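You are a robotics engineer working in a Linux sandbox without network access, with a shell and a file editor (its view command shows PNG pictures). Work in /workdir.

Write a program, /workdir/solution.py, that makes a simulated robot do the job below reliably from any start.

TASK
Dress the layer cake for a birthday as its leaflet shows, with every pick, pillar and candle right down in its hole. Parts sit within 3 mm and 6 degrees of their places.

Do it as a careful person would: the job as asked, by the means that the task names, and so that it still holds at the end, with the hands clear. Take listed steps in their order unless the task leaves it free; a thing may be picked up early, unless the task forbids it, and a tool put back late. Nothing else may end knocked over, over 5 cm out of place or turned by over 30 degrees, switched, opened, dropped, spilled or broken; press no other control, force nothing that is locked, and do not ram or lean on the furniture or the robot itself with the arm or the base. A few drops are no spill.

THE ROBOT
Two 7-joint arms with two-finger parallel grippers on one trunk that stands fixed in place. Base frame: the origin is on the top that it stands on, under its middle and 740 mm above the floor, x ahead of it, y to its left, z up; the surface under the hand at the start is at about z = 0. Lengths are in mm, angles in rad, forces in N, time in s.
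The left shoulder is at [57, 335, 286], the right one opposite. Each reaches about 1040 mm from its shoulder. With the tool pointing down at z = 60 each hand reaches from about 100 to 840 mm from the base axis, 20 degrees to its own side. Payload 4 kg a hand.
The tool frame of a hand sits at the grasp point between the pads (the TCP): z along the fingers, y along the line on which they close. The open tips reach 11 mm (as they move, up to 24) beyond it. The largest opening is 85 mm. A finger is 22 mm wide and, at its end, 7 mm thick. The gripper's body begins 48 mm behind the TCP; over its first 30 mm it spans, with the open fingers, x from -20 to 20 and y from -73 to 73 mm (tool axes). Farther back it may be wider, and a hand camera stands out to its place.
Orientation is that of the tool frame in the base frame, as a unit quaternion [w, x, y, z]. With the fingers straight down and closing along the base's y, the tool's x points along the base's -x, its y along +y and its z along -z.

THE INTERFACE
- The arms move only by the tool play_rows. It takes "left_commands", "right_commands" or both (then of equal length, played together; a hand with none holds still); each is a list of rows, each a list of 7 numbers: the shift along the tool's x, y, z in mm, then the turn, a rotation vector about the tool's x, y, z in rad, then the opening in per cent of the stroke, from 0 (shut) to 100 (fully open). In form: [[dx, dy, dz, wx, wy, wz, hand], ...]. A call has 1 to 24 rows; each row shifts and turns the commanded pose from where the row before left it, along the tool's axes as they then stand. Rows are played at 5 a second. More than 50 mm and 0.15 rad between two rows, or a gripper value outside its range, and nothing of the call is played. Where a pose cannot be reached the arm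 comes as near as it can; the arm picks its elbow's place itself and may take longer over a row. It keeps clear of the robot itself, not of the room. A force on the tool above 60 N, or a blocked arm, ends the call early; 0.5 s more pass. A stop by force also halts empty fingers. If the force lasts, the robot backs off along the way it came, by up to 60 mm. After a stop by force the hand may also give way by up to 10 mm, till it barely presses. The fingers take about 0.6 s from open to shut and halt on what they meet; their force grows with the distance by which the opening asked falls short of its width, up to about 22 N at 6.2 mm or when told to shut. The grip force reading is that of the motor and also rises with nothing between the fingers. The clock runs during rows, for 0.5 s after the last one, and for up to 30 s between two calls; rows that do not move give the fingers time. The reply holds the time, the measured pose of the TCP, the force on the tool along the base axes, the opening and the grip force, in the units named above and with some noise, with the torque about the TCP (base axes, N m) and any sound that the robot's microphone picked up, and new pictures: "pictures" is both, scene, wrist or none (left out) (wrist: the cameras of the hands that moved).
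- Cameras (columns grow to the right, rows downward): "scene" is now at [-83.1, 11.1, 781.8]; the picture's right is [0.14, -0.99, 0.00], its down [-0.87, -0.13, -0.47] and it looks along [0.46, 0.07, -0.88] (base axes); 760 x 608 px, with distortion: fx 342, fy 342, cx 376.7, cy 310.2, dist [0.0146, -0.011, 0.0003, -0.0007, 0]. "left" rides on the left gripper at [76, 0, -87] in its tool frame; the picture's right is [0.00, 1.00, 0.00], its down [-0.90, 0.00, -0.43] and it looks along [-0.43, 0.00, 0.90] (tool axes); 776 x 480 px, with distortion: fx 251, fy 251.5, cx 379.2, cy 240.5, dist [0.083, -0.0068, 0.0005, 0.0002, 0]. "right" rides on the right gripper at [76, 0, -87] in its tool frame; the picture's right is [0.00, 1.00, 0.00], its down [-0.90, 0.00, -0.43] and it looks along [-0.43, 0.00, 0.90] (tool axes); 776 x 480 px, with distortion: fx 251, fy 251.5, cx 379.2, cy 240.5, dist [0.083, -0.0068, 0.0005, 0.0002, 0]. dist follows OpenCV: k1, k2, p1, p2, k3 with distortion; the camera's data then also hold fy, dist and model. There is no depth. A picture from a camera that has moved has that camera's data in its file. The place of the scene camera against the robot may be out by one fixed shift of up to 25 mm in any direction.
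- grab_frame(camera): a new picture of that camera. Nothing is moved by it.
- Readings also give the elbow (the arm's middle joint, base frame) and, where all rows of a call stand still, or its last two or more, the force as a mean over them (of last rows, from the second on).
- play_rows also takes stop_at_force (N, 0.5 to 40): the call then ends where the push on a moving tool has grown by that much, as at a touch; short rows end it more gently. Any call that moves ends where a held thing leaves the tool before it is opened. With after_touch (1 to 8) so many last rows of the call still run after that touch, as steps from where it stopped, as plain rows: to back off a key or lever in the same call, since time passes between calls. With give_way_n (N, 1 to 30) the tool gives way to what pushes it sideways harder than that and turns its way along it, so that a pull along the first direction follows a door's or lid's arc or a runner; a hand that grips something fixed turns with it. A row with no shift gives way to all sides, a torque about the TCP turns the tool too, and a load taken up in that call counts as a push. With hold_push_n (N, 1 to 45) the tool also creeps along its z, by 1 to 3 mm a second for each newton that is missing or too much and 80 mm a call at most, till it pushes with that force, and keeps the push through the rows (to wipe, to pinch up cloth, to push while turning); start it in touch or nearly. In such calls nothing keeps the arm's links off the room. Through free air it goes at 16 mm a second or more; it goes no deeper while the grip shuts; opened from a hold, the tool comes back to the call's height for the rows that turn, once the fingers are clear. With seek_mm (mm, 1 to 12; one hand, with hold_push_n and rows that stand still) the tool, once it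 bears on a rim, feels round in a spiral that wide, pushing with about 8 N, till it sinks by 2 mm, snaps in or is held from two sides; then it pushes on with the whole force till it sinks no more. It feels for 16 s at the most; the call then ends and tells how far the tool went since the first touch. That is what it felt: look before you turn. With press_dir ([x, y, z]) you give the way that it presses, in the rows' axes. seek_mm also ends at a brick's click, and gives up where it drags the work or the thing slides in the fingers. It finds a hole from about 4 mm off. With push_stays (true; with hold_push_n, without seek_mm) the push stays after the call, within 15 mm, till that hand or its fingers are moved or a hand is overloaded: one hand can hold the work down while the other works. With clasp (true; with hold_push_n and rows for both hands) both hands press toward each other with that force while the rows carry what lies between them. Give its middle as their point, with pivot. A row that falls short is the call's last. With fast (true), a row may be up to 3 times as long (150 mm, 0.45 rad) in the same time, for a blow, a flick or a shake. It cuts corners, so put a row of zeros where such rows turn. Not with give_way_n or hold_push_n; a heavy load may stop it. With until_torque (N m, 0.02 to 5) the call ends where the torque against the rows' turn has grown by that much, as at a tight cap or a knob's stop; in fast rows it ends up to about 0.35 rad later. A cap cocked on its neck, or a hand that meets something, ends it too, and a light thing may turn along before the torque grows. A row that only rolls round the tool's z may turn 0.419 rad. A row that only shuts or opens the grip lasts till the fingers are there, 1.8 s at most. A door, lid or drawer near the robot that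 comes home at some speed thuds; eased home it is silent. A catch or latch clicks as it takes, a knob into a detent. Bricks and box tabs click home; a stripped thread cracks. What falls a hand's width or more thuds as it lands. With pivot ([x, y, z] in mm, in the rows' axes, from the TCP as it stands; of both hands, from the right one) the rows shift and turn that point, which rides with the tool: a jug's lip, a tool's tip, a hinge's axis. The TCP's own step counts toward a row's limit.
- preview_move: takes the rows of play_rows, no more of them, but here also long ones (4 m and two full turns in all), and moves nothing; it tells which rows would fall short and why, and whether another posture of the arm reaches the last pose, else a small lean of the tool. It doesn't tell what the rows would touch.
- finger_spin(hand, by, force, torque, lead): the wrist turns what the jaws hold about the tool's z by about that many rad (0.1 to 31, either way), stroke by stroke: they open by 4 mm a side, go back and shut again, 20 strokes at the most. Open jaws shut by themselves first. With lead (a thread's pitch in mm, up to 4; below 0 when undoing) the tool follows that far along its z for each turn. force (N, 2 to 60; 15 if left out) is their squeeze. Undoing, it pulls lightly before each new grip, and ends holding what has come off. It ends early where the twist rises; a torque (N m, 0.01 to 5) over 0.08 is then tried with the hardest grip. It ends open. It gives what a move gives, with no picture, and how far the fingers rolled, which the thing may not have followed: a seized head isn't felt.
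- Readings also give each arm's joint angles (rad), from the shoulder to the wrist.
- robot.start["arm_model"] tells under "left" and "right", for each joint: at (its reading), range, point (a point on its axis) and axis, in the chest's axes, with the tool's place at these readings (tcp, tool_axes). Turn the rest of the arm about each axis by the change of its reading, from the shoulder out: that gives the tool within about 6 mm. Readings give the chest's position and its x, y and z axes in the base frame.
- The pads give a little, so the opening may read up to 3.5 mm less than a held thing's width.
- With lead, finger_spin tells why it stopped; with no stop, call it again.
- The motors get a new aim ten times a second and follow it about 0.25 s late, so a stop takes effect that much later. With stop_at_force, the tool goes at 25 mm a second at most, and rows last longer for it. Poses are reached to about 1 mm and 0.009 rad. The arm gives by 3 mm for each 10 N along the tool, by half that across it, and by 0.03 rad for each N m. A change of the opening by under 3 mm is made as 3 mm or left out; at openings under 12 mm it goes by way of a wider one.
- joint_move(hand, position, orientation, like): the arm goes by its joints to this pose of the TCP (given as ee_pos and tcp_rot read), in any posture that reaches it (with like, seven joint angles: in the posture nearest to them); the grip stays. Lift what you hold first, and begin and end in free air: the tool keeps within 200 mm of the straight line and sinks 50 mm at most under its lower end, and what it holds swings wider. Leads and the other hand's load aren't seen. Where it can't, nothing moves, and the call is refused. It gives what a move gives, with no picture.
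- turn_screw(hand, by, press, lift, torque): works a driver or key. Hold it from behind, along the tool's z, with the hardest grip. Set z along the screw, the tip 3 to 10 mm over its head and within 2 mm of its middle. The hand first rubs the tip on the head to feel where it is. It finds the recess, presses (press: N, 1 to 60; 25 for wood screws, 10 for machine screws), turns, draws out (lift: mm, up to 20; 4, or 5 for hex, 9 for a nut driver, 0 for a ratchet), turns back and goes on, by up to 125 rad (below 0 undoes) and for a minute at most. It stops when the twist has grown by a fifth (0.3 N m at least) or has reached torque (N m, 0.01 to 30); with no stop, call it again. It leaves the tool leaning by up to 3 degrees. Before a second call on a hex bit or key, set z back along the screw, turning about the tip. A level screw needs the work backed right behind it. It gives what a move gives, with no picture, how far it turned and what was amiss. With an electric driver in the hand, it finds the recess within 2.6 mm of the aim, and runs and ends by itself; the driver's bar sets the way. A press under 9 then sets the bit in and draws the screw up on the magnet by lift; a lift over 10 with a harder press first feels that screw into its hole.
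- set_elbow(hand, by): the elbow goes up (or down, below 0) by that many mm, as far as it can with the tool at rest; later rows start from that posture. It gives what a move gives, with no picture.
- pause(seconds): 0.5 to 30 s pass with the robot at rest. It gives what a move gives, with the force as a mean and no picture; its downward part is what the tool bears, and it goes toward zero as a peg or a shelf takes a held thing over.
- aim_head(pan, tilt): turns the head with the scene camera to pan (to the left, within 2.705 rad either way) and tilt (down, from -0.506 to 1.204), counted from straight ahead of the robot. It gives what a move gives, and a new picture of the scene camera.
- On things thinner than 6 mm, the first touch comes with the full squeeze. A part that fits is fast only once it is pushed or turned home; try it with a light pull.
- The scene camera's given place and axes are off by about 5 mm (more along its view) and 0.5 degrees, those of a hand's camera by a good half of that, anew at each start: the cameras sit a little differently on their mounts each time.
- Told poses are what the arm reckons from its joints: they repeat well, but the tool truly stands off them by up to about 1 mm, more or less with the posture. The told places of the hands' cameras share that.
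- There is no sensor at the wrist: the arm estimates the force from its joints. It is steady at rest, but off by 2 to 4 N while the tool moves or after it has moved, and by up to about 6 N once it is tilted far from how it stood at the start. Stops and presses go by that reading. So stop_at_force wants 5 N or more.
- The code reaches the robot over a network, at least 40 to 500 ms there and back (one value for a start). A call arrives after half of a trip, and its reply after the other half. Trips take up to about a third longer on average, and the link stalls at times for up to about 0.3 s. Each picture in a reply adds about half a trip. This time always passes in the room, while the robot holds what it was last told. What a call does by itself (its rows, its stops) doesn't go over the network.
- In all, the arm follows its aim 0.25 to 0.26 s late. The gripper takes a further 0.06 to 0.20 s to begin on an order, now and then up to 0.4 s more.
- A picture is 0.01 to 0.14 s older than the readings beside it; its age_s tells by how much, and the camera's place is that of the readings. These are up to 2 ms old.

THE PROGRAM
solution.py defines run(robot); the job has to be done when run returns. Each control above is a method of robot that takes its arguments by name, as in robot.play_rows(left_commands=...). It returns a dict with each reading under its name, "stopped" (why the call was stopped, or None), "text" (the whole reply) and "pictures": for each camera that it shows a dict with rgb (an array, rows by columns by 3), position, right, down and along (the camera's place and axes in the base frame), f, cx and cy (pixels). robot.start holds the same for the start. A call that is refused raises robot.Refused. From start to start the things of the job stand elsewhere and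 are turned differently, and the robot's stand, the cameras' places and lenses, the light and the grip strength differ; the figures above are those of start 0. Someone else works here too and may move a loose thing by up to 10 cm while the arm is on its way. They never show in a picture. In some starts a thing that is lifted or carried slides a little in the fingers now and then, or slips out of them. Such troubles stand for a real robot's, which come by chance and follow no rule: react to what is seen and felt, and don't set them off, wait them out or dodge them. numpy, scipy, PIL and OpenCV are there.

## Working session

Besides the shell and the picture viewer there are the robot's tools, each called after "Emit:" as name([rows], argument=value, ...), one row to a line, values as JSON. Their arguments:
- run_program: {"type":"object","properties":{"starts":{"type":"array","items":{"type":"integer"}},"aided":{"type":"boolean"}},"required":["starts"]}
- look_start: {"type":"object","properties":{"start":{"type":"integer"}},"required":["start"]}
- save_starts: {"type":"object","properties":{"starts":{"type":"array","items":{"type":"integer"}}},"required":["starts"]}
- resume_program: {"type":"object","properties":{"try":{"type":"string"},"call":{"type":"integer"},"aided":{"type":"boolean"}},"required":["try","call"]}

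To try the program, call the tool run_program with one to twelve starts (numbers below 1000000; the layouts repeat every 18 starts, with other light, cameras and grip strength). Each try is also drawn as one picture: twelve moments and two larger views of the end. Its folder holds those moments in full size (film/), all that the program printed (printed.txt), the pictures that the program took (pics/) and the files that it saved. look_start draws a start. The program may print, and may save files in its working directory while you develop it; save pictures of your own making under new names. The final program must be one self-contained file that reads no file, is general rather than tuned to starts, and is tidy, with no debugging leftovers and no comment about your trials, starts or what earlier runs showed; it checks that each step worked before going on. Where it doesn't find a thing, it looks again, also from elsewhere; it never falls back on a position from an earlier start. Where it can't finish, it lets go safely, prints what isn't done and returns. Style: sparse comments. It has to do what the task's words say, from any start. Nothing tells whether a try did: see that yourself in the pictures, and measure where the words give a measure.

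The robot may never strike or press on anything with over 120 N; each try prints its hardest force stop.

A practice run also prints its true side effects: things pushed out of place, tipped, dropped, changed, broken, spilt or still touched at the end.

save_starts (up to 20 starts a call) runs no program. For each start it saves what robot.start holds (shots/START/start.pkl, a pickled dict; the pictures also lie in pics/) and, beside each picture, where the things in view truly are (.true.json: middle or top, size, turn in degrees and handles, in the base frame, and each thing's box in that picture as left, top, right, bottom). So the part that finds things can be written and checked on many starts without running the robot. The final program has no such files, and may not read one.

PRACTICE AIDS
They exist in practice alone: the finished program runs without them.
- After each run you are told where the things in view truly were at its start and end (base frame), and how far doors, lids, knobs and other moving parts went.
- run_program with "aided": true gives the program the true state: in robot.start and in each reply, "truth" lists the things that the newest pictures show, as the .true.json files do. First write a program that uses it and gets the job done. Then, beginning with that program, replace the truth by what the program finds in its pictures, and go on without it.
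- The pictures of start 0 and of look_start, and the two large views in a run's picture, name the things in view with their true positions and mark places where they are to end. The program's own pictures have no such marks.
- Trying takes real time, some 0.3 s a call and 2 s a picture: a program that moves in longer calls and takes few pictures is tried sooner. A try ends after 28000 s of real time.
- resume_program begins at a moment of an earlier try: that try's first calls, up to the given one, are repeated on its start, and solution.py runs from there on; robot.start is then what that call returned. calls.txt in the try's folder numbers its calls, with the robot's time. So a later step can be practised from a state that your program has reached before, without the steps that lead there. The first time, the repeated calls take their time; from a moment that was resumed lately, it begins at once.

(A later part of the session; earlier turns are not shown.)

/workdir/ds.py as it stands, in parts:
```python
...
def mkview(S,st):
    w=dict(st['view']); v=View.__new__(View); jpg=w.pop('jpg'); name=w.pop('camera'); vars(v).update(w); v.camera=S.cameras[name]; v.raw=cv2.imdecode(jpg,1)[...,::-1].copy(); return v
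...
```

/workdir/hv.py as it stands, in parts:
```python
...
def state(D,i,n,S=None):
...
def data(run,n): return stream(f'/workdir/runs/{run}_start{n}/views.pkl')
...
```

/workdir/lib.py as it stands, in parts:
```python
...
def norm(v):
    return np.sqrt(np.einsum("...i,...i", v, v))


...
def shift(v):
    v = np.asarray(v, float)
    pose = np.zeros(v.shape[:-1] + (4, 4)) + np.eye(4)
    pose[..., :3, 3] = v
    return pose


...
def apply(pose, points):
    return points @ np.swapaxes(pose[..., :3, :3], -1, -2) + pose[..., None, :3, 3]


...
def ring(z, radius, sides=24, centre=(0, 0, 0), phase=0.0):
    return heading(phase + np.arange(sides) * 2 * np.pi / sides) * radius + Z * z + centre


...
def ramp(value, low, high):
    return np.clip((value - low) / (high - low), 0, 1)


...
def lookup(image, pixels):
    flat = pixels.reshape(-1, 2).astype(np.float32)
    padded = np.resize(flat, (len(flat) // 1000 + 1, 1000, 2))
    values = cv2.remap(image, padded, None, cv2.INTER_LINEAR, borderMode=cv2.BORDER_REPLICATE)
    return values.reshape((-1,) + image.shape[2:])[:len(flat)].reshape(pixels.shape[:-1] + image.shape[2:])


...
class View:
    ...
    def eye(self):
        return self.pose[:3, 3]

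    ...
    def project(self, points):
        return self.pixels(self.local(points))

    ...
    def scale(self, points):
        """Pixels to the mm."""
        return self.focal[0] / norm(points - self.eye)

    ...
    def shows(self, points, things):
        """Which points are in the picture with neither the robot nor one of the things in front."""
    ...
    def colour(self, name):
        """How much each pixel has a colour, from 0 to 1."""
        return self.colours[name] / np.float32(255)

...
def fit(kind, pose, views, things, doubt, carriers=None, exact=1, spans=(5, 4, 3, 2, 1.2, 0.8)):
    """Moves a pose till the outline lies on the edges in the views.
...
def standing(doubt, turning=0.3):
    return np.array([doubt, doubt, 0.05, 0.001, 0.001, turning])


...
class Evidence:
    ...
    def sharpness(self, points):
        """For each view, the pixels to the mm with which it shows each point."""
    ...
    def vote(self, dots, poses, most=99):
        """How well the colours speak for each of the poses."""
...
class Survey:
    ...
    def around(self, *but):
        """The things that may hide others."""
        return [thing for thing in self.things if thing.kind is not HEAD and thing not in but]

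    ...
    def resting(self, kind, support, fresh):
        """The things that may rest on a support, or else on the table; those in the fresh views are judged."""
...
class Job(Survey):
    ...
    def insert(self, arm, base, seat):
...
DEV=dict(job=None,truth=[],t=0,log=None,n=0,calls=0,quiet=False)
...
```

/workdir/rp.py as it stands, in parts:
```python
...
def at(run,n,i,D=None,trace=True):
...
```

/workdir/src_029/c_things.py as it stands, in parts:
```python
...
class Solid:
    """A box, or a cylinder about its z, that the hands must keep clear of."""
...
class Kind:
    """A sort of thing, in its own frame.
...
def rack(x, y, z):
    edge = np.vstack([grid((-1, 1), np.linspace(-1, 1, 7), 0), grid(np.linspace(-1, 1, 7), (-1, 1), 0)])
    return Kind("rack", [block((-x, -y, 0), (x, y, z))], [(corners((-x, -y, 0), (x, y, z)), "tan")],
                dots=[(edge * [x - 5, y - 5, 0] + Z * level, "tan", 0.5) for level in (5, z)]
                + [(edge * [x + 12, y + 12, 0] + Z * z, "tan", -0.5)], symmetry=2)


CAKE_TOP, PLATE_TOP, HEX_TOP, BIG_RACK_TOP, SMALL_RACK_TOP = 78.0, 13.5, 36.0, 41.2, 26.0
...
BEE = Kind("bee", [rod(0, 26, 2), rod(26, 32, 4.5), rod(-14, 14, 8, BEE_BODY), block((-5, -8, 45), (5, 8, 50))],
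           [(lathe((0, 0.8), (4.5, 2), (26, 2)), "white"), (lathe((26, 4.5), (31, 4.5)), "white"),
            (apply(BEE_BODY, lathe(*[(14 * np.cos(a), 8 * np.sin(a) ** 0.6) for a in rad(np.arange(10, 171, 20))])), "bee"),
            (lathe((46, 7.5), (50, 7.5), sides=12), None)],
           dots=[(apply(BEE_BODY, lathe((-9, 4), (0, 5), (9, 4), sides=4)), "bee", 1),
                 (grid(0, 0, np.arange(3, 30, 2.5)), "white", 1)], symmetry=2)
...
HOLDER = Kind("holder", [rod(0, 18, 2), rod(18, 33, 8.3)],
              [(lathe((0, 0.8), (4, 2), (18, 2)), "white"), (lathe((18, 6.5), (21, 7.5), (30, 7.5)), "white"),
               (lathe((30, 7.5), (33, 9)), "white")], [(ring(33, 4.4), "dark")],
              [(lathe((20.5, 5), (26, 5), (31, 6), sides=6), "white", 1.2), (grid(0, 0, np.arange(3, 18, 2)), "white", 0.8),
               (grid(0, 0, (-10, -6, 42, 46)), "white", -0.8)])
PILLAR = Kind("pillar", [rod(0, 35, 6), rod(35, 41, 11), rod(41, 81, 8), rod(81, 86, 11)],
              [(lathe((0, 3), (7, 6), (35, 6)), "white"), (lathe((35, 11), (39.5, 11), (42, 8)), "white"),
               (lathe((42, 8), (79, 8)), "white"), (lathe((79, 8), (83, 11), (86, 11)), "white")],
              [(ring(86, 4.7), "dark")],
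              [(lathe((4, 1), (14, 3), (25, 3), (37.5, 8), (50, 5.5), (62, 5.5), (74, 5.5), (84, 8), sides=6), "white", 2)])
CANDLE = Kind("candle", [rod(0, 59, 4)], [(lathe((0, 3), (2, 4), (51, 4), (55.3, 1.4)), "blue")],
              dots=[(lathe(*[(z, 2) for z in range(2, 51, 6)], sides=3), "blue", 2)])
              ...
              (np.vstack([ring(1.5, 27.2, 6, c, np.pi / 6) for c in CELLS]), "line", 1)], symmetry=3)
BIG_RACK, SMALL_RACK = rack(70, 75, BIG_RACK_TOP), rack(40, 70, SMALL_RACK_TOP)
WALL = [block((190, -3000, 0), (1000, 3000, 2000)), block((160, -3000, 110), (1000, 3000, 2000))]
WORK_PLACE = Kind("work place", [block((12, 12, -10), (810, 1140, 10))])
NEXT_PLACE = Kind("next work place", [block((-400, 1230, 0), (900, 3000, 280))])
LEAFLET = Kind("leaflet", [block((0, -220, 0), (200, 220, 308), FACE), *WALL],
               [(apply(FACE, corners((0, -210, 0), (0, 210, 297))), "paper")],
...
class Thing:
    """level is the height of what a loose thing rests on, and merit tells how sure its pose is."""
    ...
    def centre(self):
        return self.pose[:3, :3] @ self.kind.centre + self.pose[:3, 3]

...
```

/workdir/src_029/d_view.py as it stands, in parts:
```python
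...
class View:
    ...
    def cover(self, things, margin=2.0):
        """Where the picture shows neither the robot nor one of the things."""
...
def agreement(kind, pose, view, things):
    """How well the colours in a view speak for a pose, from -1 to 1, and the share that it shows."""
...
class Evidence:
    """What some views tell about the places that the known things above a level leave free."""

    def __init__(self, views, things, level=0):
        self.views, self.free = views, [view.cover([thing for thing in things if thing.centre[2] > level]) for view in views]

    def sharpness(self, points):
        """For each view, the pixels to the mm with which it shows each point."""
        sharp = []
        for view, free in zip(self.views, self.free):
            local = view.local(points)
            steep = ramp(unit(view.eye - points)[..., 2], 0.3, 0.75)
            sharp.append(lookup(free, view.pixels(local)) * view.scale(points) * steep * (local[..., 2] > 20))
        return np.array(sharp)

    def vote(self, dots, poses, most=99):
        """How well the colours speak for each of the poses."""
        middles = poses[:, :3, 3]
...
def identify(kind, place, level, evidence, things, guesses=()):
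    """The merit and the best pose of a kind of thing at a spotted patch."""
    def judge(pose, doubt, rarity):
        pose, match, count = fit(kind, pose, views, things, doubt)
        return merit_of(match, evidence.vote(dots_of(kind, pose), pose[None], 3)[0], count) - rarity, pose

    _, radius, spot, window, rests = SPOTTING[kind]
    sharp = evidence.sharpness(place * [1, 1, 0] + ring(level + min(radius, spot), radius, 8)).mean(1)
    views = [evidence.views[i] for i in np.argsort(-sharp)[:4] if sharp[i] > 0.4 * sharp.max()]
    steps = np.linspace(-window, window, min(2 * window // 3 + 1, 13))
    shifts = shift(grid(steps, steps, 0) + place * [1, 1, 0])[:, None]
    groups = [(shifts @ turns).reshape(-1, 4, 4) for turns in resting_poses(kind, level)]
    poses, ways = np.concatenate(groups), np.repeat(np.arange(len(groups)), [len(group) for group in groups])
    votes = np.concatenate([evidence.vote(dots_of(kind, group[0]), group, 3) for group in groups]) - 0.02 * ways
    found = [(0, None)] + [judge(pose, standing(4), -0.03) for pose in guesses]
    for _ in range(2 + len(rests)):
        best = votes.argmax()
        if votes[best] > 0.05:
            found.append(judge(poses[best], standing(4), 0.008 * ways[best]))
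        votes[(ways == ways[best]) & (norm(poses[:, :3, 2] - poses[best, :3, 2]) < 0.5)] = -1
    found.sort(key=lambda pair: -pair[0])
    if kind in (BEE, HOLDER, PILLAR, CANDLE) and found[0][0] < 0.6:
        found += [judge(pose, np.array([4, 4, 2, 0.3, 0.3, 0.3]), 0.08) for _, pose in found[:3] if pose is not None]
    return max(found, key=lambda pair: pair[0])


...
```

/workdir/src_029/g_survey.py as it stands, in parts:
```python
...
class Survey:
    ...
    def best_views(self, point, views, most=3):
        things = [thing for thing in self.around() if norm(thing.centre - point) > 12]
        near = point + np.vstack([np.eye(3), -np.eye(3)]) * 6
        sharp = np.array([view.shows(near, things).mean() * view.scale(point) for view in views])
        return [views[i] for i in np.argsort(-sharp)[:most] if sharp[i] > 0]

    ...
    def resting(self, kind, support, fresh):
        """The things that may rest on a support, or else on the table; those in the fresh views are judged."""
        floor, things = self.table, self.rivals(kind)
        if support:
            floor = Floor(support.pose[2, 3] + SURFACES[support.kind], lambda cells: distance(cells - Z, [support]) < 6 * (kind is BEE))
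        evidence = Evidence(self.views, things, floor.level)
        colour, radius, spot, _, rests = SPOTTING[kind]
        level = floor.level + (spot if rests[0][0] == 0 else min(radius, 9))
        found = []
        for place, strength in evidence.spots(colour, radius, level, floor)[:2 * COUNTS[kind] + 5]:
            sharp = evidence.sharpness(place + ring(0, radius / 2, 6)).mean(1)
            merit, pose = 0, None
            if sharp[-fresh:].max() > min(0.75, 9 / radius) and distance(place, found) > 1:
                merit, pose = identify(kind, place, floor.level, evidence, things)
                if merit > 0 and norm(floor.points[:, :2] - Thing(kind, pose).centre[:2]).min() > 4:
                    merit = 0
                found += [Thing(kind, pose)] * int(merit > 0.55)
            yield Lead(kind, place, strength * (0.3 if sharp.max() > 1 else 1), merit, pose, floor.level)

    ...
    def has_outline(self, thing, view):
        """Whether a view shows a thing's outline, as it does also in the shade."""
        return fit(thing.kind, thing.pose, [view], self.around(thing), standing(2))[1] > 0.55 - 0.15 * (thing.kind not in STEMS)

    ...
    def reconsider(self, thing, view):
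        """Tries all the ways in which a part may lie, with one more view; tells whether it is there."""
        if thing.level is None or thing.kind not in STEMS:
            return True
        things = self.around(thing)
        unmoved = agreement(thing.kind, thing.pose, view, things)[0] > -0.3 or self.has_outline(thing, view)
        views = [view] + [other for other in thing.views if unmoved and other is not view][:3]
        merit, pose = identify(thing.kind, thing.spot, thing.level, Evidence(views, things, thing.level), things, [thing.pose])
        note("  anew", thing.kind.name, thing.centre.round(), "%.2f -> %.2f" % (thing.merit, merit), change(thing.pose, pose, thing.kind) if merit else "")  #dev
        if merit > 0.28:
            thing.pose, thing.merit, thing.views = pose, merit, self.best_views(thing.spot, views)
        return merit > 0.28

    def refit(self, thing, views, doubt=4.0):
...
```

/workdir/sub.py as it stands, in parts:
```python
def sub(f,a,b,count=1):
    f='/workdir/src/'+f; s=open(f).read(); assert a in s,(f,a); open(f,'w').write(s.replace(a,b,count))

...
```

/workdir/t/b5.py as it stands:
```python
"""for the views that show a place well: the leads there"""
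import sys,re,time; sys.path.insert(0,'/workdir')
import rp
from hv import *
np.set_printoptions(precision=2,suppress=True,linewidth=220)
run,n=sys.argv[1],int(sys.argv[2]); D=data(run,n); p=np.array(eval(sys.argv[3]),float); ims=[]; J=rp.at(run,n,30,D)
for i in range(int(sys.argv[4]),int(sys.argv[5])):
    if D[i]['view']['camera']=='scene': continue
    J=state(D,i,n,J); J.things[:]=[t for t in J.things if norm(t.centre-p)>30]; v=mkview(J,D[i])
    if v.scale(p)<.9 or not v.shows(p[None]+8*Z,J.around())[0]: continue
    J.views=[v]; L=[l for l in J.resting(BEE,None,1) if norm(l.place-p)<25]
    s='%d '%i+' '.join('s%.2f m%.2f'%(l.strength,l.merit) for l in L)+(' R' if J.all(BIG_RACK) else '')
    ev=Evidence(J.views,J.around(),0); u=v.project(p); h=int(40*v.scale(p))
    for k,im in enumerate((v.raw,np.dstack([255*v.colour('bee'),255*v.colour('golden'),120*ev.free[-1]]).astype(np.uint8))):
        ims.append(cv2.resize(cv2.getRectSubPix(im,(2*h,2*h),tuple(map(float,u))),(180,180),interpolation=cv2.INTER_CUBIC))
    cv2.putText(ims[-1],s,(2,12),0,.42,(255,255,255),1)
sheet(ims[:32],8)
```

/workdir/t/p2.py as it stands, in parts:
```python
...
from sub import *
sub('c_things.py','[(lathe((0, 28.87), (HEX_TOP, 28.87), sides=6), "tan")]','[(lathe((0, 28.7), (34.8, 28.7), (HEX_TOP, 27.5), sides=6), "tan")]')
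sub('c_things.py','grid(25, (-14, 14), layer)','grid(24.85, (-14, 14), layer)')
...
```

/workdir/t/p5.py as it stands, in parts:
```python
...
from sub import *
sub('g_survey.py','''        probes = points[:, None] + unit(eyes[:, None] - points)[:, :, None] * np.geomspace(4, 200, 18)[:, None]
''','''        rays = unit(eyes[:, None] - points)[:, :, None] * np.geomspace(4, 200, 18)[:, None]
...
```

```bash
cd /workdir && cat hv.py; sed -n 104,119p src/d_view.py; cat t/r1.py
```

```text
"""held views: python hv.py RUN N i j k ... -> crops around the held thing (or place) in those records"""
import sys
from ds import *
def state(D,i,n,S=None):
    st=D[i]; S=S or Job(fake.Fake(n%18))
    for k,c in st['cams'].items(): vars(S.cameras[k]).update(c)
    S.things[:]=[]
    for k,p,pl in st['things']: S.things.append(Thing(getattr(lib,k),p.copy())); S.things[-1].placed=pl
    if S.all(CAKE): S.cake=S.all(CAKE)[0]; S.leaflet=S.all(LEAFLET)[0]
    for a,d in zip(S.arms,st['arms']):
        a.pose,a.q,a.width,a.grip=d['pose'],d['q'],d['width'],d['grip']; a.held=S.things[d['held']] if d['held'] is not None else None
    return S
def crop(D,i,n,near=None,mm=55,size=300,draw=True):
    S=state(D,i,n); v=mkview(S,D[i])
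    th=min(S.things[4:],key=lambda t:norm(t.centre-near)) if near is not None else next(a.held for a in S.arms if a.held)
    c=th.centre if near is None else np.array(near,float); u=v.project(c).round(); half=int(mm*v.scale(c)); k=size/(2*half)
    im=cv2.resize(cv2.getRectSubPix(v.raw,(2*half,2*half),tuple(map(float,u-.5))),(size,size),interpolation=cv2.INTER_CUBIC)
    if draw:
        p,_,_=outline(th.kind,th.pose,v,S.around(th))
        for a in (v.project(apply(th.pose,p))-u+half+.5)*k-.5: cv2.circle(im,tuple((a*16).round().astype(int).tolist()),10,(255,0,0),-1,cv2.LINE_AA,4)
    cv2.putText(im,'%d %s t%d'%(i,v.camera.name,D[i]['t']),(2,12),0,.45,(0,0,255),1); return im
def data(run,n): return stream(f'/workdir/runs/{run}_start{n}/views.pkl')
if __name__=='__main__':
    run,n=sys.argv[1],int(sys.argv[2]); D=data(run,n); ims=[]; near=None; mm=55
    for a in sys.argv[3:]:
        if a=='held': near=None
        elif a[0]=='w': mm=int(a[1:])
        elif ',' in a: near=np.array(eval(a),float)
        else:
            for i in (range(int(a.split('-')[0]),int(a.split('-')[1])+1) if '-' in a else [int(a)]): ims.append(crop(D,i,n,near,mm))
    sheet(ims,5)
    def colours(self):
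        red, yellow = chroma(self.rgb)
        green, blue = self.rgb[..., 1], self.rgb[..., 2]
        scale = self.focal[0] / max(self.eye[2], 150)

        def bump(image, operation, size):
            kernel = np.ones((int(size * scale) | 1,) * 2, np.uint8)
            return cv2.morphologyEx(np.log(image + 12), operation, kernel)

        grey = ramp(yellow, 0.22, 0.15) * ramp(red, 0.28, 0.18) * ramp(red, -0.2, -0.1)
        stripes = ramp(bump(green, cv2.MORPH_BLACKHAT, 9), 0.08, 0.3)
        golden = ramp(yellow, 0.3, 0.55) * ramp(red, 0.42, 0.3) * ramp(yellow - 2 * red, -0.05, 0.15)
        level = np.log(cv2.medianBlur(np.where(grey > 0.5, blue, np.median(blue[grey > 0.5])).clip(0, 255).astype(np.uint8),
                                      min(int(45 * scale), 99) | 1) + 12.0).astype(np.float32)
        maps = {"tan": ramp(yellow, 0.16, 0.23) * ramp(yellow, 0.9, 0.7) * ramp(red, 0, 0.04) * ramp(red, 0.52, 0.44),
"""replay surveys: python t/r1.py part -> per run found things vs truth, and (match,vote) of all accepted candidates"""
import sys,glob,re,time; sys.path.insert(0,'/workdir')
from rp import *
runs=[(m[1],int(m[2])) for f in sorted(glob.glob('/workdir/runs/02[04567]_start*')+glob.glob('/workdir/runs/019_*')) for m in [re.search(r'(\d+)_start(\d+)',f)]]
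part=int(sys.argv[1]); runs=runs[part::2]
if len(sys.argv)>2: runs=[r for r in runs if r[1] in map(int,sys.argv[2:])]
lib.DEV['quiet']=True
for run,n in runs:
    log=open(f"/workdir/runs/{run}_start{n}/log.txt").read().splitlines()
    if not any("SURVEYED" in l for l in log): continue
    last=int(next(l for l in log if 'SURVEYED' in l).split()[2]); first=int(next(l for l in log if 'cand' in l).split()[2])
    D=data(run,n); J=at(run,n,last-1,D); J.things[:]=[t for t in J.things if t.kind not in COUNTS]
    V=[mkview(J,D[i]) for i in range(last)]
    J.views=V[3:first]; J.find(False,len(J.views))
    for v in V[first:]:
        if v.camera.name!='scene': J.review(v); J.views.append(v); J.find(False,1)
    T=truth(n%18); out=[]
    for t in J.things:
        if t.kind in COUNTS and t.kind not in STEMS or t.kind is HIVE: out.append('%s %.2f'%(t.kind.name[:2],t.merit))
        elif t.kind in COUNTS:
            e=min([norm(t.centre-x['centre']) for x in T if x['name'].split()[-1]==t.kind.name.split()[-1]]+[999])
            if t.kind in (PILLAR,HOLDER) or t.merit<.45:
                vs=J.best_views(t.centre,J.views); m=fit(t.kind,t.pose,vs,J.around(t),standing(2))[1] if vs else -1
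                out.append('%s%s %.2f/m%.2f'%(t.kind.name[0],'' if e<12 else '!'+str(t.centre.round()),t.merit,m))
    print(run,n,[k.name for k in J.missing()],' '.join(out),flush=True)
```

```bash
cd /workdir && grep -E '!!|GAVE|GONE|lost|push|anew bee|refit bee|== bee|plan' runs/029_start117/log.txt | cut -c1-150 | awk '$1>1920 && $1<3300' | head -80; echo ------; grep -E '!!|GAVE|GONE|lost|push|== bee|plan' runs/029_start135/log.txt | cut -c1-150 | awk '$1>500 && $1<2200' | head -70
```

```text
1928 936 356 == bee at [347.  297.7   9.5] yaw 1 tilt 70 TRUE [-2.   0.3 -0.5] yaw 1.0 tilt 70
1939 939 357   refit bee match 0.78 n 45 vote 0.56 shown 1.00 d [-0.6 -0.8 -0. ] [-0.   0.   0.3]
1944 940 357   push bee left [-0.1 -0.6 -0.8] [-92.7  24.8   0. ]
1946 942 358   refit bee match 0.49 n 23 vote -0.08 shown 0.73 d [ 0.1  0.  -0. ] [-0.   0.  -1.2]
1946 942 358   anew bee [347. 297.  10.] 0.20 -> 0.56 d [0.2 0.6 0. ] [-0.   0.   0.1]
1962 947 358 !!  the bee can't be gripped where it is
2150 1021 397 !!  no bee is to be seen
2314 1092 436 !!  no bee is to be seen
2526 1172 475 !!  no bee is to be seen
2697 1243 514 !!  no bee is to be seen
2751 1263 525 == bee at [314.9 296.    9.5] yaw 12 tilt 70 TRUE [-1.9 -1.  -0.5] yaw 0.0 tilt 70
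2760 1266 526   refit bee match 0.73 n 36 vote -0.25 shown 1.00 d [-0.6 -0.9  0. ] [-0.  -0.  -0.9]
2760 1266 526   anew bee [314. 295.  10.] 0.38 -> 0.35 d [0. 0. 0.] [-0.  -0.   0.2]
2763 1268 527   refit bee match 0.74 n 35 vote -0.24 shown 1.00 d [ 0.  0. -0.] [-0.   0.  -0.1]
2763 1268 527   anew bee [314. 295.  10.] 0.25 -> 0.24 d [-0.   0.1 -0. ] [-0.   0.   0.2]
2763 1268 527   lost bee [314.4 295.2   9.5]
2763 1268 527 !!  the bee is not where it was
2933 1340 566 !!  no bee is to be seen
3109 1413 605 !!  no bee is to be seen
3188 1447 626 == bee at [314.2 295.5   9.5] yaw 11 tilt 70 TRUE [-1.2 -0.5 -0.5] yaw 0.0 tilt 70
3193 1449 627   refit bee match 0.83 n 50 vote 0.43 shown 1.00 d [ 1.3 -0.1 -0. ] [ 0.   0.  -1.6]
3202 1451 627   push bee left [-0.3 -0.5 -0.8] [126.   0.   0.]
3205 1453 628   refit bee match 0.86 n 34 vote 0.63 shown 0.92 d [-0.9 -0.5 -0. ] [-0.  -0.   1.4]
3223 1460 628 !!  the bee can't be gripped where it is
3250 1473 635   lost bee [369.8 294.2   5.8]
3272 1484 641 == bee at [372.8 294.8   9.5] yaw -22 tilt 70 TRUE [-0.8  1.2 -0.5] yaw -26.0 tilt 70
3279 1486 642   refit bee match 0.83 n 54 vote 0.73 shown 1.00 d [ 0.3 -0.8 -0. ] [-0.  0. -0.]
3298 1487 642   push bee left [ 0.1 -0.6 -0.8] [ 50.2 -13.5   0. ]
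------
 515 208  90   plan right hand over w 4 gap 10.1 [-0.  0. -1.] [-11.3  -0.   17.4] [ 1. -0.  0.]
 618 273 104 == bee at [214.3 317.4   9.5] yaw -111 tilt 70
 650 283 106   plan right hand over w 4 gap 7.3 [-0.  0. -1.] [10.6 -0.  24.2] [-0.9 -0.  -0.3]
 749 340 118 == bee at [476.9 114.4  17.9] yaw 118 tilt 135 TRUE [-0.9  0.6  1.1] yaw 117.0 tilt 135
 758 342 118   plan right hand over w 4 gap 11.4 [-0.2 -0.1 -1. ] [-4.6 -0.   8.7] [0.9 0.  0.5]
 978 494 142 == bee at [259.2  72.6   5.9] yaw 97 tilt 77 TRUE [-2.2  1.4  1.1] yaw 93.0 tilt 75
 997 499 143   push bee right [ 0.1 -0.3 -0.9] [-126.    0.    0.]
1018 506 144 !!  the bee can't be gripped where it is
1030 512 147 == bee at [217.9  49.6   5.8] yaw 139 tilt 79
1054 518 148   push bee right [-0.1 -0.6 -0.8] [-64.7  17.3   0. ]
1071 524 149 !!  the bee can't be gripped where it is
1082 530 152 == bee at [200.2  41.8   8. ] yaw 145 tilt 90
1092 533 153   plan right hand over w 4 gap 6.0 [ 0.1 -0.1 -1. ] [-9.8 -0.  18.5] [ 1.  0. -0.]
1200 599 165 == bee at [333.2 298.4   9.5] yaw -1 tilt 70 TRUE [-2.2  0.6 -0.5] yaw -1.0 tilt 70
1224 606 167   push bee left [-0.5 -0.2 -0.8] [-42.   0.   0.]
1228 608 168   lost bee [332.5 298.8   9.5]
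1228 608 168 !!  the bee is not where it was
1251 619 173 == bee at [333.  298.6   9.5] yaw -1 tilt 70 TRUE [-2.   0.4 -0.5] yaw -1.0 tilt 70
1261 621 173   push bee left [-0.3 -0.2 -0.9] [77.  0.  0.]
1278 628 174 !!  the left arm did not get there: stopped in row 9 (left hand): the force on the tool changed by as much as was asked; the commanded po
1288 635 177 == bee at [344.1 309.    5.8] yaw 115 tilt 79 TRUE [-2.1 -1.   0.2] yaw -64.0 tilt 79
1313 640 178   push bee left [-0.4 -0.4 -0.8] [-91.9  91.9   0. ]
1337 649 179 !!  the bee can't be gripped where it is
1365 664 188 == bee at [333.5 307.3   5.8] yaw 127 tilt 79 TRUE [-1.5 -0.3  0.2] yaw -52.0 tilt 79
1382 666 188   push bee left [-0.3 -0.5 -0.8] [-86.6  50.    0. ]
1403 674 189 !!  the bee can't be gripped where it is
1427 686 196 == bee at [320.4 305.6   5.8] yaw 128 tilt 79 TRUE [-1.4 -0.6  0.2] yaw -52.0 tilt 79
1448 691 197   push bee left [-0.3 -0.1 -0.9] [-79.7  46.    0. ]
1467 698 198 !!  the bee can't be gripped where it is
1488 709 203 == bee at [300.  303.3   5.8] yaw 120 tilt 79 TRUE [-2.  -0.3  0.2] yaw -59.0 tilt 79
1513 713 203   push bee left [-0.6 -0.5 -0.7] [127.5  34.2   0. ]
1536 721 204 !!  the bee can't be gripped where it is
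1542 726 207 == bee at [409.6 317.7   8. ] yaw 120 tilt 90 TRUE [-1.6  0.3  0. ] yaw -60.0 tilt 90
1552 729 208   plan left hand over w 4 gap 10.2 [-0.  0. -1.] [-11.3   0.   17.4] [ 1.  0. -0.]
1697 819 225   plan left hand over w 12 gap 15.0 [-0. -0. -1.] [-17.1   0.   17.1] [ 1. -0.  0.]
1824 888 237   plan right hand over w 12 gap 10.5 [-0.  0. -1.] [-18.9  -0.   17. ] [1. 0. 0.]
1956 965 251   plan right place w 22 gap 15.0 [ 0.  0. -1.] [-0.   0.  94.3] [-0. -0. -1.]
2043 1026 259   plan left place w 12 gap 15.0 [ 0.  0. -1.] [ 0.   0.  64.5] [-0. -0. -1.]
2131 1083 268   plan left place w 50 gap 15.0 [ 0.  0. -1.] [ 0.  -0.  35.2] [-0.  0. -1.]
```

```bash
cd /workdir && ls runs/029_start117 | head; ls shots/9 shots/9/pics; cat t/at.py; python t/at.py 029 117 315,296,9 30 70 359 520 2>&1 | tail -3
```

```text
calls.pkl
calls.txt
film
film.png
log.txt
pics
printed.txt
solution.py
views.pkl
shots/9:
pics
start.pkl

shots/9/pics:
000_left.json
000_left.png
000_left.true.json
000_right.json
000_right.png
000_right.true.json
000_scene.json
000_scene.png
000_scene.true.json
"""python t/at.py RUN N x,y,z [count] [mm] [first last] -> best views of a place"""
import sys; sys.path.insert(0,'/workdir')
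from hv import *
def best(run,n,p,count=5,mm=60,lo=0,hi=None,D=None):
    D=D or data(run,n); p=np.array(p,float); sc=[]; S=state(D,0,n)
    for i in range(lo,hi or len(D)):
        w=D[i]['view']; told=w['told']; loc=(p-told[:3,3])@told[:3,:3]
        if loc[2]>30 and abs(loc[0]/loc[2])<1.2 and abs(loc[1]/loc[2])<.8: sc.append((w['focal'][0]/norm(loc),i,unit(told[:3,3]-p)))
    sc.sort(key=lambda x:-x[0]); got=[]
    for s,i,d in sc:
        if len(got)<count and all(norm(d-e)>.25 for _,e in got): got.append((i,d))
    return [crop(D,i,n,p,mm,draw=False) for i,_ in sorted(got,key=lambda x:x[0])]
if __name__=='__main__':
    a=sys.argv; sheet(best(a[1],int(a[2]),eval(a[3]),*map(int,a[4:])),5)
```

View /workdir/v/a.png

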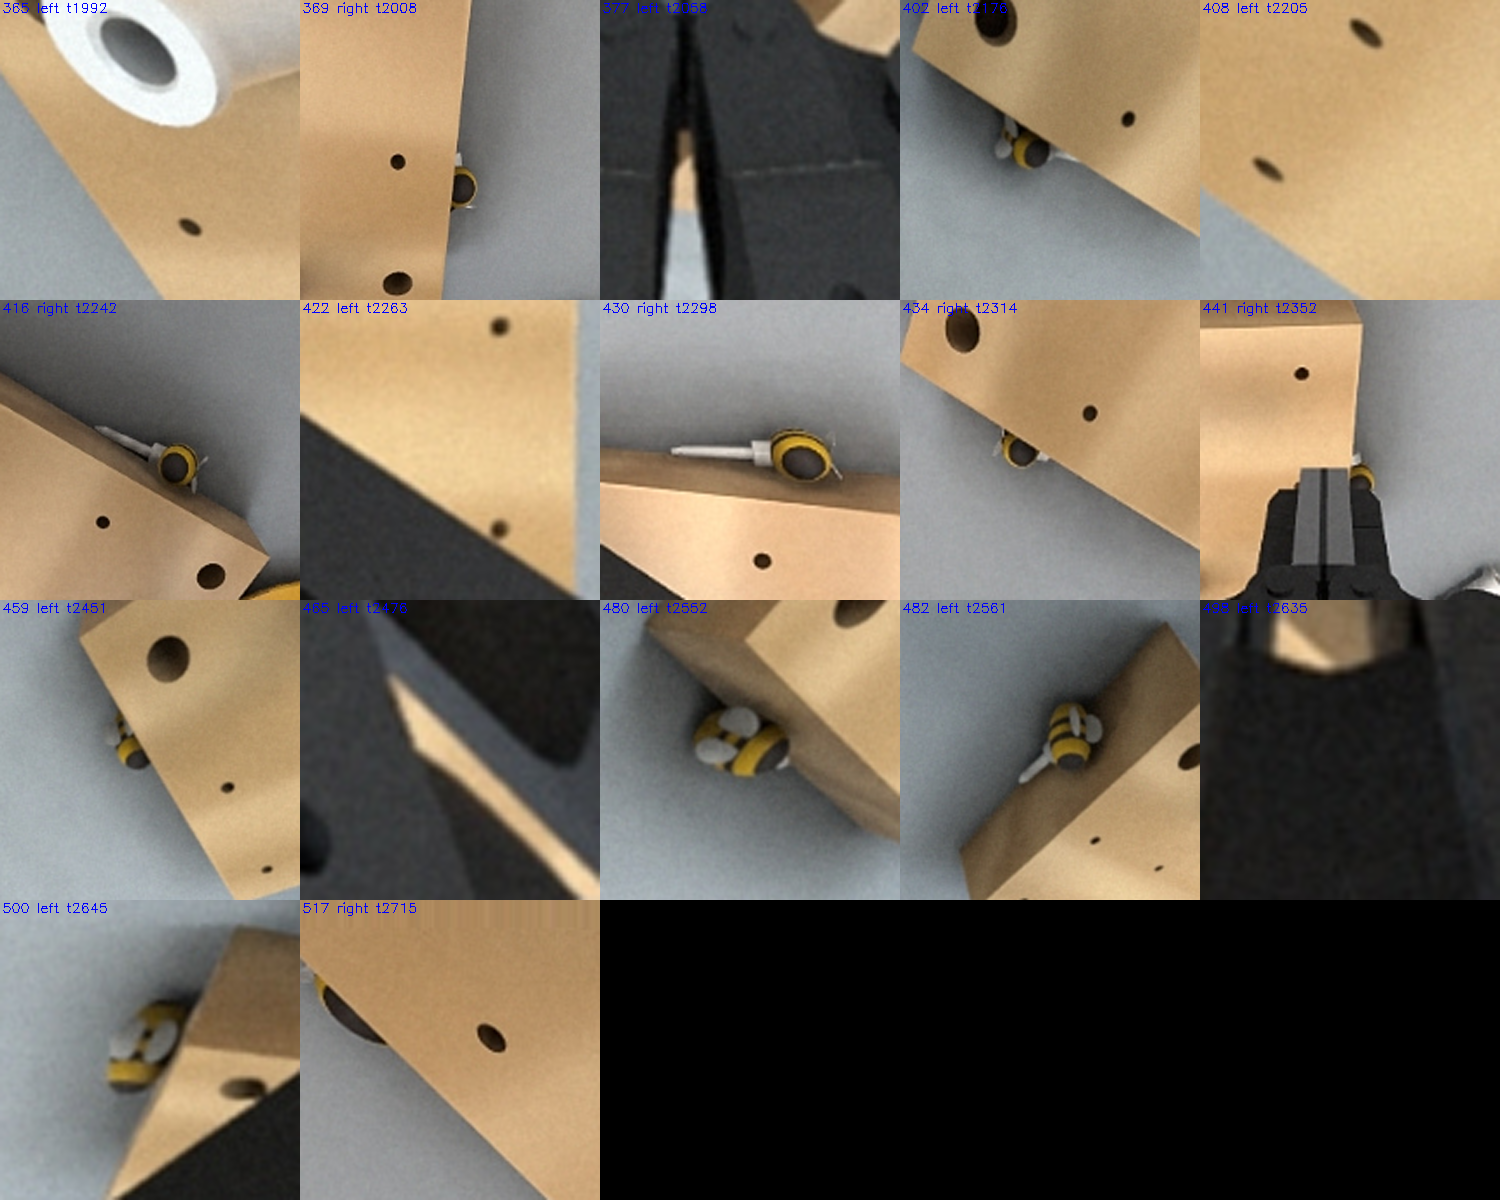

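```bash
cd /workdir && cat > t/e30.py <<'EOF'
import sys; sys.path.insert(0,'/workdir')
from sub import *
sub('c_things.py','''BIG_RACK, SMALL_RACK = rack(70, 75, BIG_RACK_TOP), rack(40, 70, SMALL_RACK_TOP)
''','''BIG_RACK, SMALL_RACK = rack(70, 75, BIG_RACK_TOP), rack(40, 70, SMALL_RACK_TOP)
RACK_TOPS = {kind: Kind("rack's top", [Solid(shift(2 * kind.centre), kind.bounds.half * [1, 1, 0])])
             for kind in (BIG_RACK, SMALL_RACK)}
SMALL_PARTS = (BEE, HOLDER, PILLAR, CANDLE)
''')
sub('d_view.py','''    """What some views tell about the places that the known things above a level leave free."""

    def __init__(self, views, things, level=0):
        self.views, self.free = views, [view.cover([thing for thing in things if thing.centre[2] > level]) for view in views]
''','''    """What some views tell about the places that the known things above a level leave free.

    A small part that is sought also shows in front of a rack's side."""

    def __init__(self, views, things, level=0, sought=None):
        screens = [Thing(RACK_TOPS.get(thing.kind, thing.kind), thing.pose) if sought in SMALL_PARTS else thing
                   for thing in things if thing.centre[2] > level]
        self.views, self.free = views, [view.cover(screens) for view in views]
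''')
sub('d_view.py','if kind in (BEE, HOLDER, PILLAR, CANDLE) and found[0][0] < 0.6:','if kind in SMALL_PARTS and found[0][0] < 0.6:')
sub('g_survey.py','evidence = Evidence(self.views, things, floor.level)','evidence = Evidence(self.views, things, floor.level, kind)')
sub('g_survey.py','''        unmoved = agreement(thing.kind, thing.pose, view, things)[0] > -0.3 or self.has_outline(thing, view)
        views = [view] + [other for other in thing.views if unmoved and other is not view][:3]
        merit, pose = identify(thing.kind, thing.spot, thing.level, Evidence(views, things, thing.level), things, [thing.pose])
''','''        outlined = self.has_outline(thing, view)
        unmoved = outlined or agreement(thing.kind, thing.pose, view, things)[0] > -0.3
        views = [view] + [other for other in thing.views if unmoved and other is not view][:3]
        evidence = Evidence(views, things, thing.level, thing.kind)
        merit, pose = identify(thing.kind, thing.spot, thing.level, evidence, things, [thing.pose])
''')
sub('g_survey.py','''            thing.pose, thing.merit, thing.views = pose, merit, self.best_views(thing.spot, views)
        return merit > 0.28
''','''            thing.pose, thing.merit, thing.views = pose, merit, self.best_views(thing.spot, views)
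        return merit > 0.28 or outlined
''')
EOF
cat sub.py; python t/e30.py && python build.py && sed -i 's/ev=Evidence(J.views,J.around(),0);/ev=Evidence(J.views,J.around(),0,BEE);/' t/b5.py && time python t/b5.py 029 117 315,296,9 359 520
```

```text
def sub(f,a,b,count=1):
    f='/workdir/src/'+f; s=open(f).read(); assert a in s,(f,a); open(f,'w').write(s.replace(a,b,count))

def between(f,a,b,new):
    f='/workdir/src/'+f; s=open(f).read(); i=s.index(a); j=s.index(b,i); open(f,'w').write(s[:i]+new+s[j:])
real	0m5.171s
user	0m4.720s
sys	0m0.252s
```

View /workdir/v/a.png

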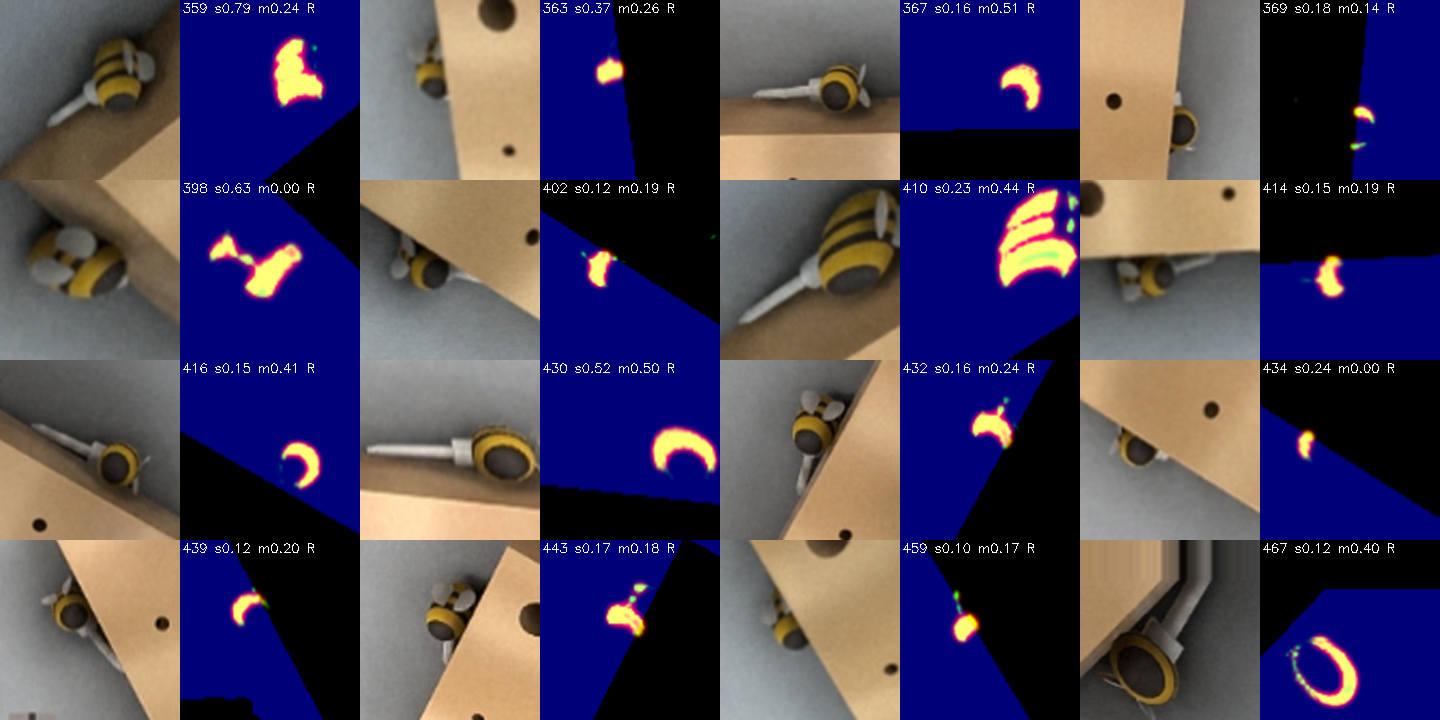

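```bash
cd /workdir && cat > t/b6.py <<'EOF'
"""replay a search from several first views: how many looks till the bee is accepted"""
import sys,re,time; sys.path.insert(0,'/workdir')
import rp
from hv import *
np.set_printoptions(precision=2,suppress=True,linewidth=220)
lib.DEV['quiet']=True
run,n=sys.argv[1],int(sys.argv[2]); D=data(run,n); p=np.array(eval(sys.argv[3]),float); J=rp.at(run,n,30,D)
for first in map(int,sys.argv[4:]):
    J=state(D,first,n,J); J.things[:]=[t for t in J.things if norm(t.centre-p)>30 or t.kind is not BEE]; J.views=[]; out=[]; J.last_seen=p; J.refuted=[]
    for i in range(first,first+38):
        if D[i]['view']['camera']=='scene': continue
        v=mkview(J,D[i]); J.views.append(v)
        L=[l for l in J.resting(BEE,None,1) if norm(l.place-p)<25]
        out.append('%d:'%i+'/'.join('s%.2f m%.2f'%(l.strength,l.merit) for l in L))
        if any(l.merit>.3 for l in L):
            l=max(L,key=lambda l:l.merit); out.append('OK %s %.2f'%(Thing(BEE,l.pose).centre.round(),l.pose[2,2])); break
    print(first,' '.join(out),flush=True)
EOF
python t/b6.py 029 117 315,296,9 359 380 398 420 437 455 476 495 528 548 567 586
```

```text
359 359:s0.79 m0.24 361:s0.79 m0.00 363:s0.79 m0.00 365:s0.79 m0.00 367:s0.17 m0.43 OK [315. 296.  10.] 0.34
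380 381: 383: 385: 387: 389: 391: 393: 395:s0.39 m0.00/s0.25 m0.00 398:s0.59 m0.00/s0.28 m0.00 400:s0.59 m0.00/s0.28 m0.00 402:s0.41 m0.00 404:s0.41 m0.00 406:s0.41 m0.00 408:s0.41 m0.00 410:s0.16 m0.00 412:s0.16 m0.00 414:s0.16 m0.00 416:s0.14 m0.19
398 398:s0.63 m0.00 400:s0.63 m0.00 402:s0.43 m0.00 404:s0.43 m0.00 406:s0.43 m0.00 408:s0.43 m0.00 410:s0.17 m0.00 412:s0.17 m0.00 414:s0.17 m0.00 416:s0.14 m0.18 418:s0.14 m0.00 420:s0.14 m0.00 422:s0.14 m0.00 424:s0.14 m0.00 426:s0.14 m0.00 428:s0.14 m0.00 430:s0.14 m0.35 OK [316. 297.  10.] 0.34
420 420: 422: 424: 426: 428: 430:s0.52 m0.50 OK [315. 295.   9.] 0.36
437 437: 439:s0.12 m0.20 441:s0.12 m0.00 443:s0.11 m0.00 445:s0.11 m0.00 447:s0.11 m0.00 449:s0.11 m0.00 451:s0.11 m0.00 453:s0.11 m0.00 455:s0.11 m0.00 457:s0.11 m0.00 459:s0.12 m0.00 461:s0.12 m0.00 463:s0.12 m0.00 465:s0.12 m0.00 467:s0.12 m0.00 469:s0.12 m0.00 471:s0.12 m0.00 473:s0.12 m0.00
455 455: 457: 459:s0.10 m0.17 461:s0.10 m0.00 463:s0.10 m0.00 465:s0.10 m0.00 467:s0.12 m0.37 OK [314. 296.  14.] 0.00
476 476: 478: 480:s0.64 m0.00 482:s0.19 m0.00 484:s0.16 m0.00 486:s0.16 m0.00 488:s0.16 m0.00 490:s0.16 m0.00 492:s0.16 m0.00 494:s0.18 m0.00 496:s0.18 m0.00 498:s0.18 m0.00 500:s0.18 m0.00 502:s0.18 m0.00 504:s0.18 m0.00 506:s0.18 m0.00 508:s0.18 m0.00 510:s0.18 m0.00 512:s0.18 m0.00
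495 496: 498: 500:s0.48 m0.00/s0.41 m0.00 502:s0.48 m0.00/s0.41 m0.00 504:s0.48 m0.00/s0.41 m0.00 506:s0.48 m0.00/s0.41 m0.00 508:s0.48 m0.00/s0.41 m0.00 510:s0.48 m0.00/s0.41 m0.00 512:s0.48 m0.00/s0.41 m0.00 515:s0.43 m0.00/s0.41 m0.00 517:s0.43 m0.00/s0.41 m0.00 519:s0.43 m0.00/s0.41 m0.00 521:s0.43 m0.00/s0.41 m0.00 523:s0.14 m0.39 OK [315. 296.  10.] 0.34
528 528:s0.66 m0.00 530:s0.12 m0.00 532:s0.11 m0.00 534:s0.12 m0.00 536:s0.12 m0.00 538:s0.12 m0.00 540:s0.15 m0.00 542:s0.15 m0.00 544:s0.16 m0.00 546:s0.14 m0.00 548:s0.14 m0.00 550:s0.14 m0.29 552:s0.14 m0.00 554:s0.14 m0.00 556:s0.14 m0.00 558:s0.14 m0.00 560:s0.14 m0.00 562:s0.14 m0.00 564:s0.14 m0.00
548 548:s0.44 m0.20 550:s0.15 m0.43 OK [315. 296.  10.] 0.34
567 567:s0.06 m0.15 569:s0.15 m0.26 571:s0.15 m0.00 573:s0.15 m0.00 575:s0.15 m0.00 577:s0.15 m0.00 579:s0.15 m0.00 581:s0.15 m0.00 583:s0.14 m0.00 585:s0.14 m0.00 587:s0.14 m0.00 589:s0.14 m0.00 591:s0.14 m0.00 593:s0.14 m0.00 595:s0.14 m0.00 597:s0.14 m0.00 599:s0.14 m0.00 601:s0.14 m0.00 603:s0.14 m0.00
586 587: 589: 591: 593: 595: 597: 599: 601: 603: 606: 608:s0.66 m0.00 610:s0.12 m0.00 612:s0.12 m0.00 614:s0.12 m0.00 616:s0.12 m0.00 618:s0.12 m0.00 620:s0.12 m0.00 622:s0.11 m0.00
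```

```bash
cd /workdir && cat > t/b7.py <<'EOF'
"""true pose: per-view votes of body and spike, with variants"""
import sys,re,time; sys.path.insert(0,'/workdir')
import rp
from hv import *
np.set_printoptions(precision=2,suppress=True,linewidth=220)
lib.DEV['quiet']=True
run,n='029',117; D=data(run,n); J=rp.at(run,n,30,D); p=np.array([315,296,9.])
J=state(D,430,n,J); J.views=[mkview(J,D[430])]
P=max((l for l in J.resting(BEE,None,1) if norm(l.place-p)<25),key=lambda l:l.merit).pose
for i in range(359,626):
    if D[i]['view']['camera']=='scene': continue
    J=state(D,i,n,J); J.things[:]=[t for t in J.things if norm(t.centre-p)>30]; v=mkview(J,D[i])
    if v.scale(p)<.9 or not v.shows(p[None]+8*Z,J.around())[0]: continue
    ev=Evidence([v],J.around(),0,BEE); pose,m,c=fit(BEE,P,[v],J.around(),standing(2))
    sharp=ev.sharpness(p+ring(0,4,6)).mean()
    o=[ev.vote([d],pose[None])[0] for d in BEE.dots]
    g=v.colour('golden'); sc=v.focal[0]/max(v.eye[2],150); u=v.project(apply(pose,BEE.dots[0][0]))
    alt=[2*lookup(ramp(cv2.GaussianBlur(v.colour('bee'),(0,0),s*sc),a,b),u).mean()-1 for s,a,b in((2,.05,.35),(3,.05,.3))]
    print(i,'scale %.1f sharp %.2f m %.2f n %d body %.2f spike %.2f'%(v.scale(p),sharp,m,c,*o),np.round(alt,2))
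EOF
python t/b7.py
```

```text
359 scale 1.1 sharp 0.93 m 0.70 n 46 body 0.51 spike -0.66 [0.97 1.  ]
363 scale 0.9 sharp 0.30 m 0.72 n 10 body 0.06 spike 0.00 [-0.27 -0.12]
367 scale 1.2 sharp 1.22 m 0.80 n 46 body 0.35 spike 0.98 [0.69 0.83]
369 scale 1.3 sharp 0.02 m 0.80 n 30 body -0.23 spike 0.00 [-0.74 -0.69]
398 scale 0.9 sharp 0.80 m 0.67 n 30 body 0.29 spike -1.00 [0.59 0.78]
402 scale 1.2 sharp 0.83 m 0.71 n 18 body -0.10 spike -0.18 [0.2  0.37]
410 scale 1.2 sharp 1.11 m 0.68 n 71 body 0.30 spike 0.26 [0.89 0.97]
414 scale 1.0 sharp 1.00 m 0.60 n 24 body -0.01 spike -0.98 [0.33 0.47]
416 scale 1.2 sharp 1.23 m 0.79 n 50 body 0.03 spike 0.56 [0.5  0.79]
430 scale 0.9 sharp 0.93 m 0.84 n 52 body 0.38 spike 1.00 [0.5  0.56]
432 scale 1.2 sharp 1.20 m 0.79 n 30 body 0.12 spike -0.29 [0.5  0.56]
434 scale 1.0 sharp 0.00 m 0.82 n 11 body -0.18 spike 0.00 [-0.45 -0.33]
439 scale 1.1 sharp 0.71 m 0.69 n 27 body 0.01 spike -0.48 [0.4  0.53]
443 scale 1.1 sharp 0.73 m 0.74 n 20 body 0.07 spike -0.45 [0.43 0.58]
459 scale 1.2 sharp 0.00 m 0.79 n 11 body 0.19 spike 0.00 [-0.31 -0.15]
467 scale 1.3 sharp 1.29 m 0.85 n 60 body -0.39 spike 0.58 [0.14 0.37]
480 scale 0.9 sharp 0.82 m 0.58 n 31 body 0.32 spike -1.00 [0.58 0.77]
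482 scale 1.2 sharp 1.18 m 0.62 n 43 body 0.40 spike -0.93 [0.81 0.93]
484 scale 1.0 sharp 0.99 m 0.78 n 44 body -0.15 spike 0.20 [0.55 0.82]
492 scale 1.2 sharp 1.20 m 0.81 n 29 body 0.06 spike -0.31 [0.52 0.59]
494 scale 1.2 sharp 1.09 m 0.63 n 40 body 0.45 spike -0.77 [0.8  0.91]
523 scale 1.2 sharp 1.24 m 0.77 n 49 body 0.09 spike 0.73 [0.61 0.77]
525 scale 1.2 sharp 1.22 m 0.75 n 32 body 0.12 spike -0.79 [0.59 0.75]
526 scale 1.2 sharp 1.22 m 0.77 n 32 body 0.21 spike -0.75 [0.58 0.75]
528 scale 1.0 sharp 0.95 m 0.63 n 23 body 0.03 spike -0.90 [0.46 0.56]
530 scale 1.2 sharp 1.18 m 0.82 n 47 body 0.42 spike 0.28 [0.57 0.75]
532 scale 1.0 sharp 0.04 m 0.77 n 26 body -0.23 spike 0.00 [-0.65 -0.55]
534 scale 0.9 sharp 0.10 m 0.65 n 13 body 0.15 spike 0.00 [0.16 0.29]
540 scale 1.2 sharp 1.04 m 0.67 n 74 body 0.36 spike 0.14 [0.92 1.  ]
544 scale 1.2 sharp 1.22 m 0.79 n 33 body 0.19 spike -0.30 [0.53 0.73]
546 scale 1.2 sharp 0.83 m 0.71 n 29 body -0.22 spike -0.25 [-0.05  0.22]
548 scale 1.2 sharp 0.10 m 0.76 n 11 body 0.09 spike 0.00 [-0.22 -0.06]
550 scale 1.3 sharp 1.25 m 0.79 n 58 body 0.39 spike 0.62 [0.54 0.69]
567 scale 1.0 sharp 0.00 m 0.82 n 12 body 0.07 spike 0.00 [-0.45 -0.35]
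569 scale 1.0 sharp 1.04 m 0.71 n 37 body 0.12 spike 0.23 [0.5 0.7]
571 scale 1.2 sharp 1.20 m 0.66 n 31 body 0.21 spike -0.56 [0.75 0.88]
581 scale 1.2 sharp 0.37 m 0.78 n 13 body 0.02 spike 0.00 [-0.27 -0.13]
583 scale 1.2 sharp 1.23 m 0.80 n 45 body 0.33 spike 0.86 [0.7  0.84]
608 scale 0.9 sharp 0.80 m 0.58 n 23 body -0.02 spike -0.65 [0.36 0.45]
610 scale 1.3 sharp 1.35 m 0.77 n 49 body 0.09 spike -0.04 [0.4  0.62]
616 scale 1.0 sharp 0.00 m 0.77 n 11 body -0.08 spike 0.00 [-0.81 -0.79]
624 scale 1.2 sharp 1.22 m 0.81 n 45 body 0.29 spike 0.94 [0.69 0.83]
```

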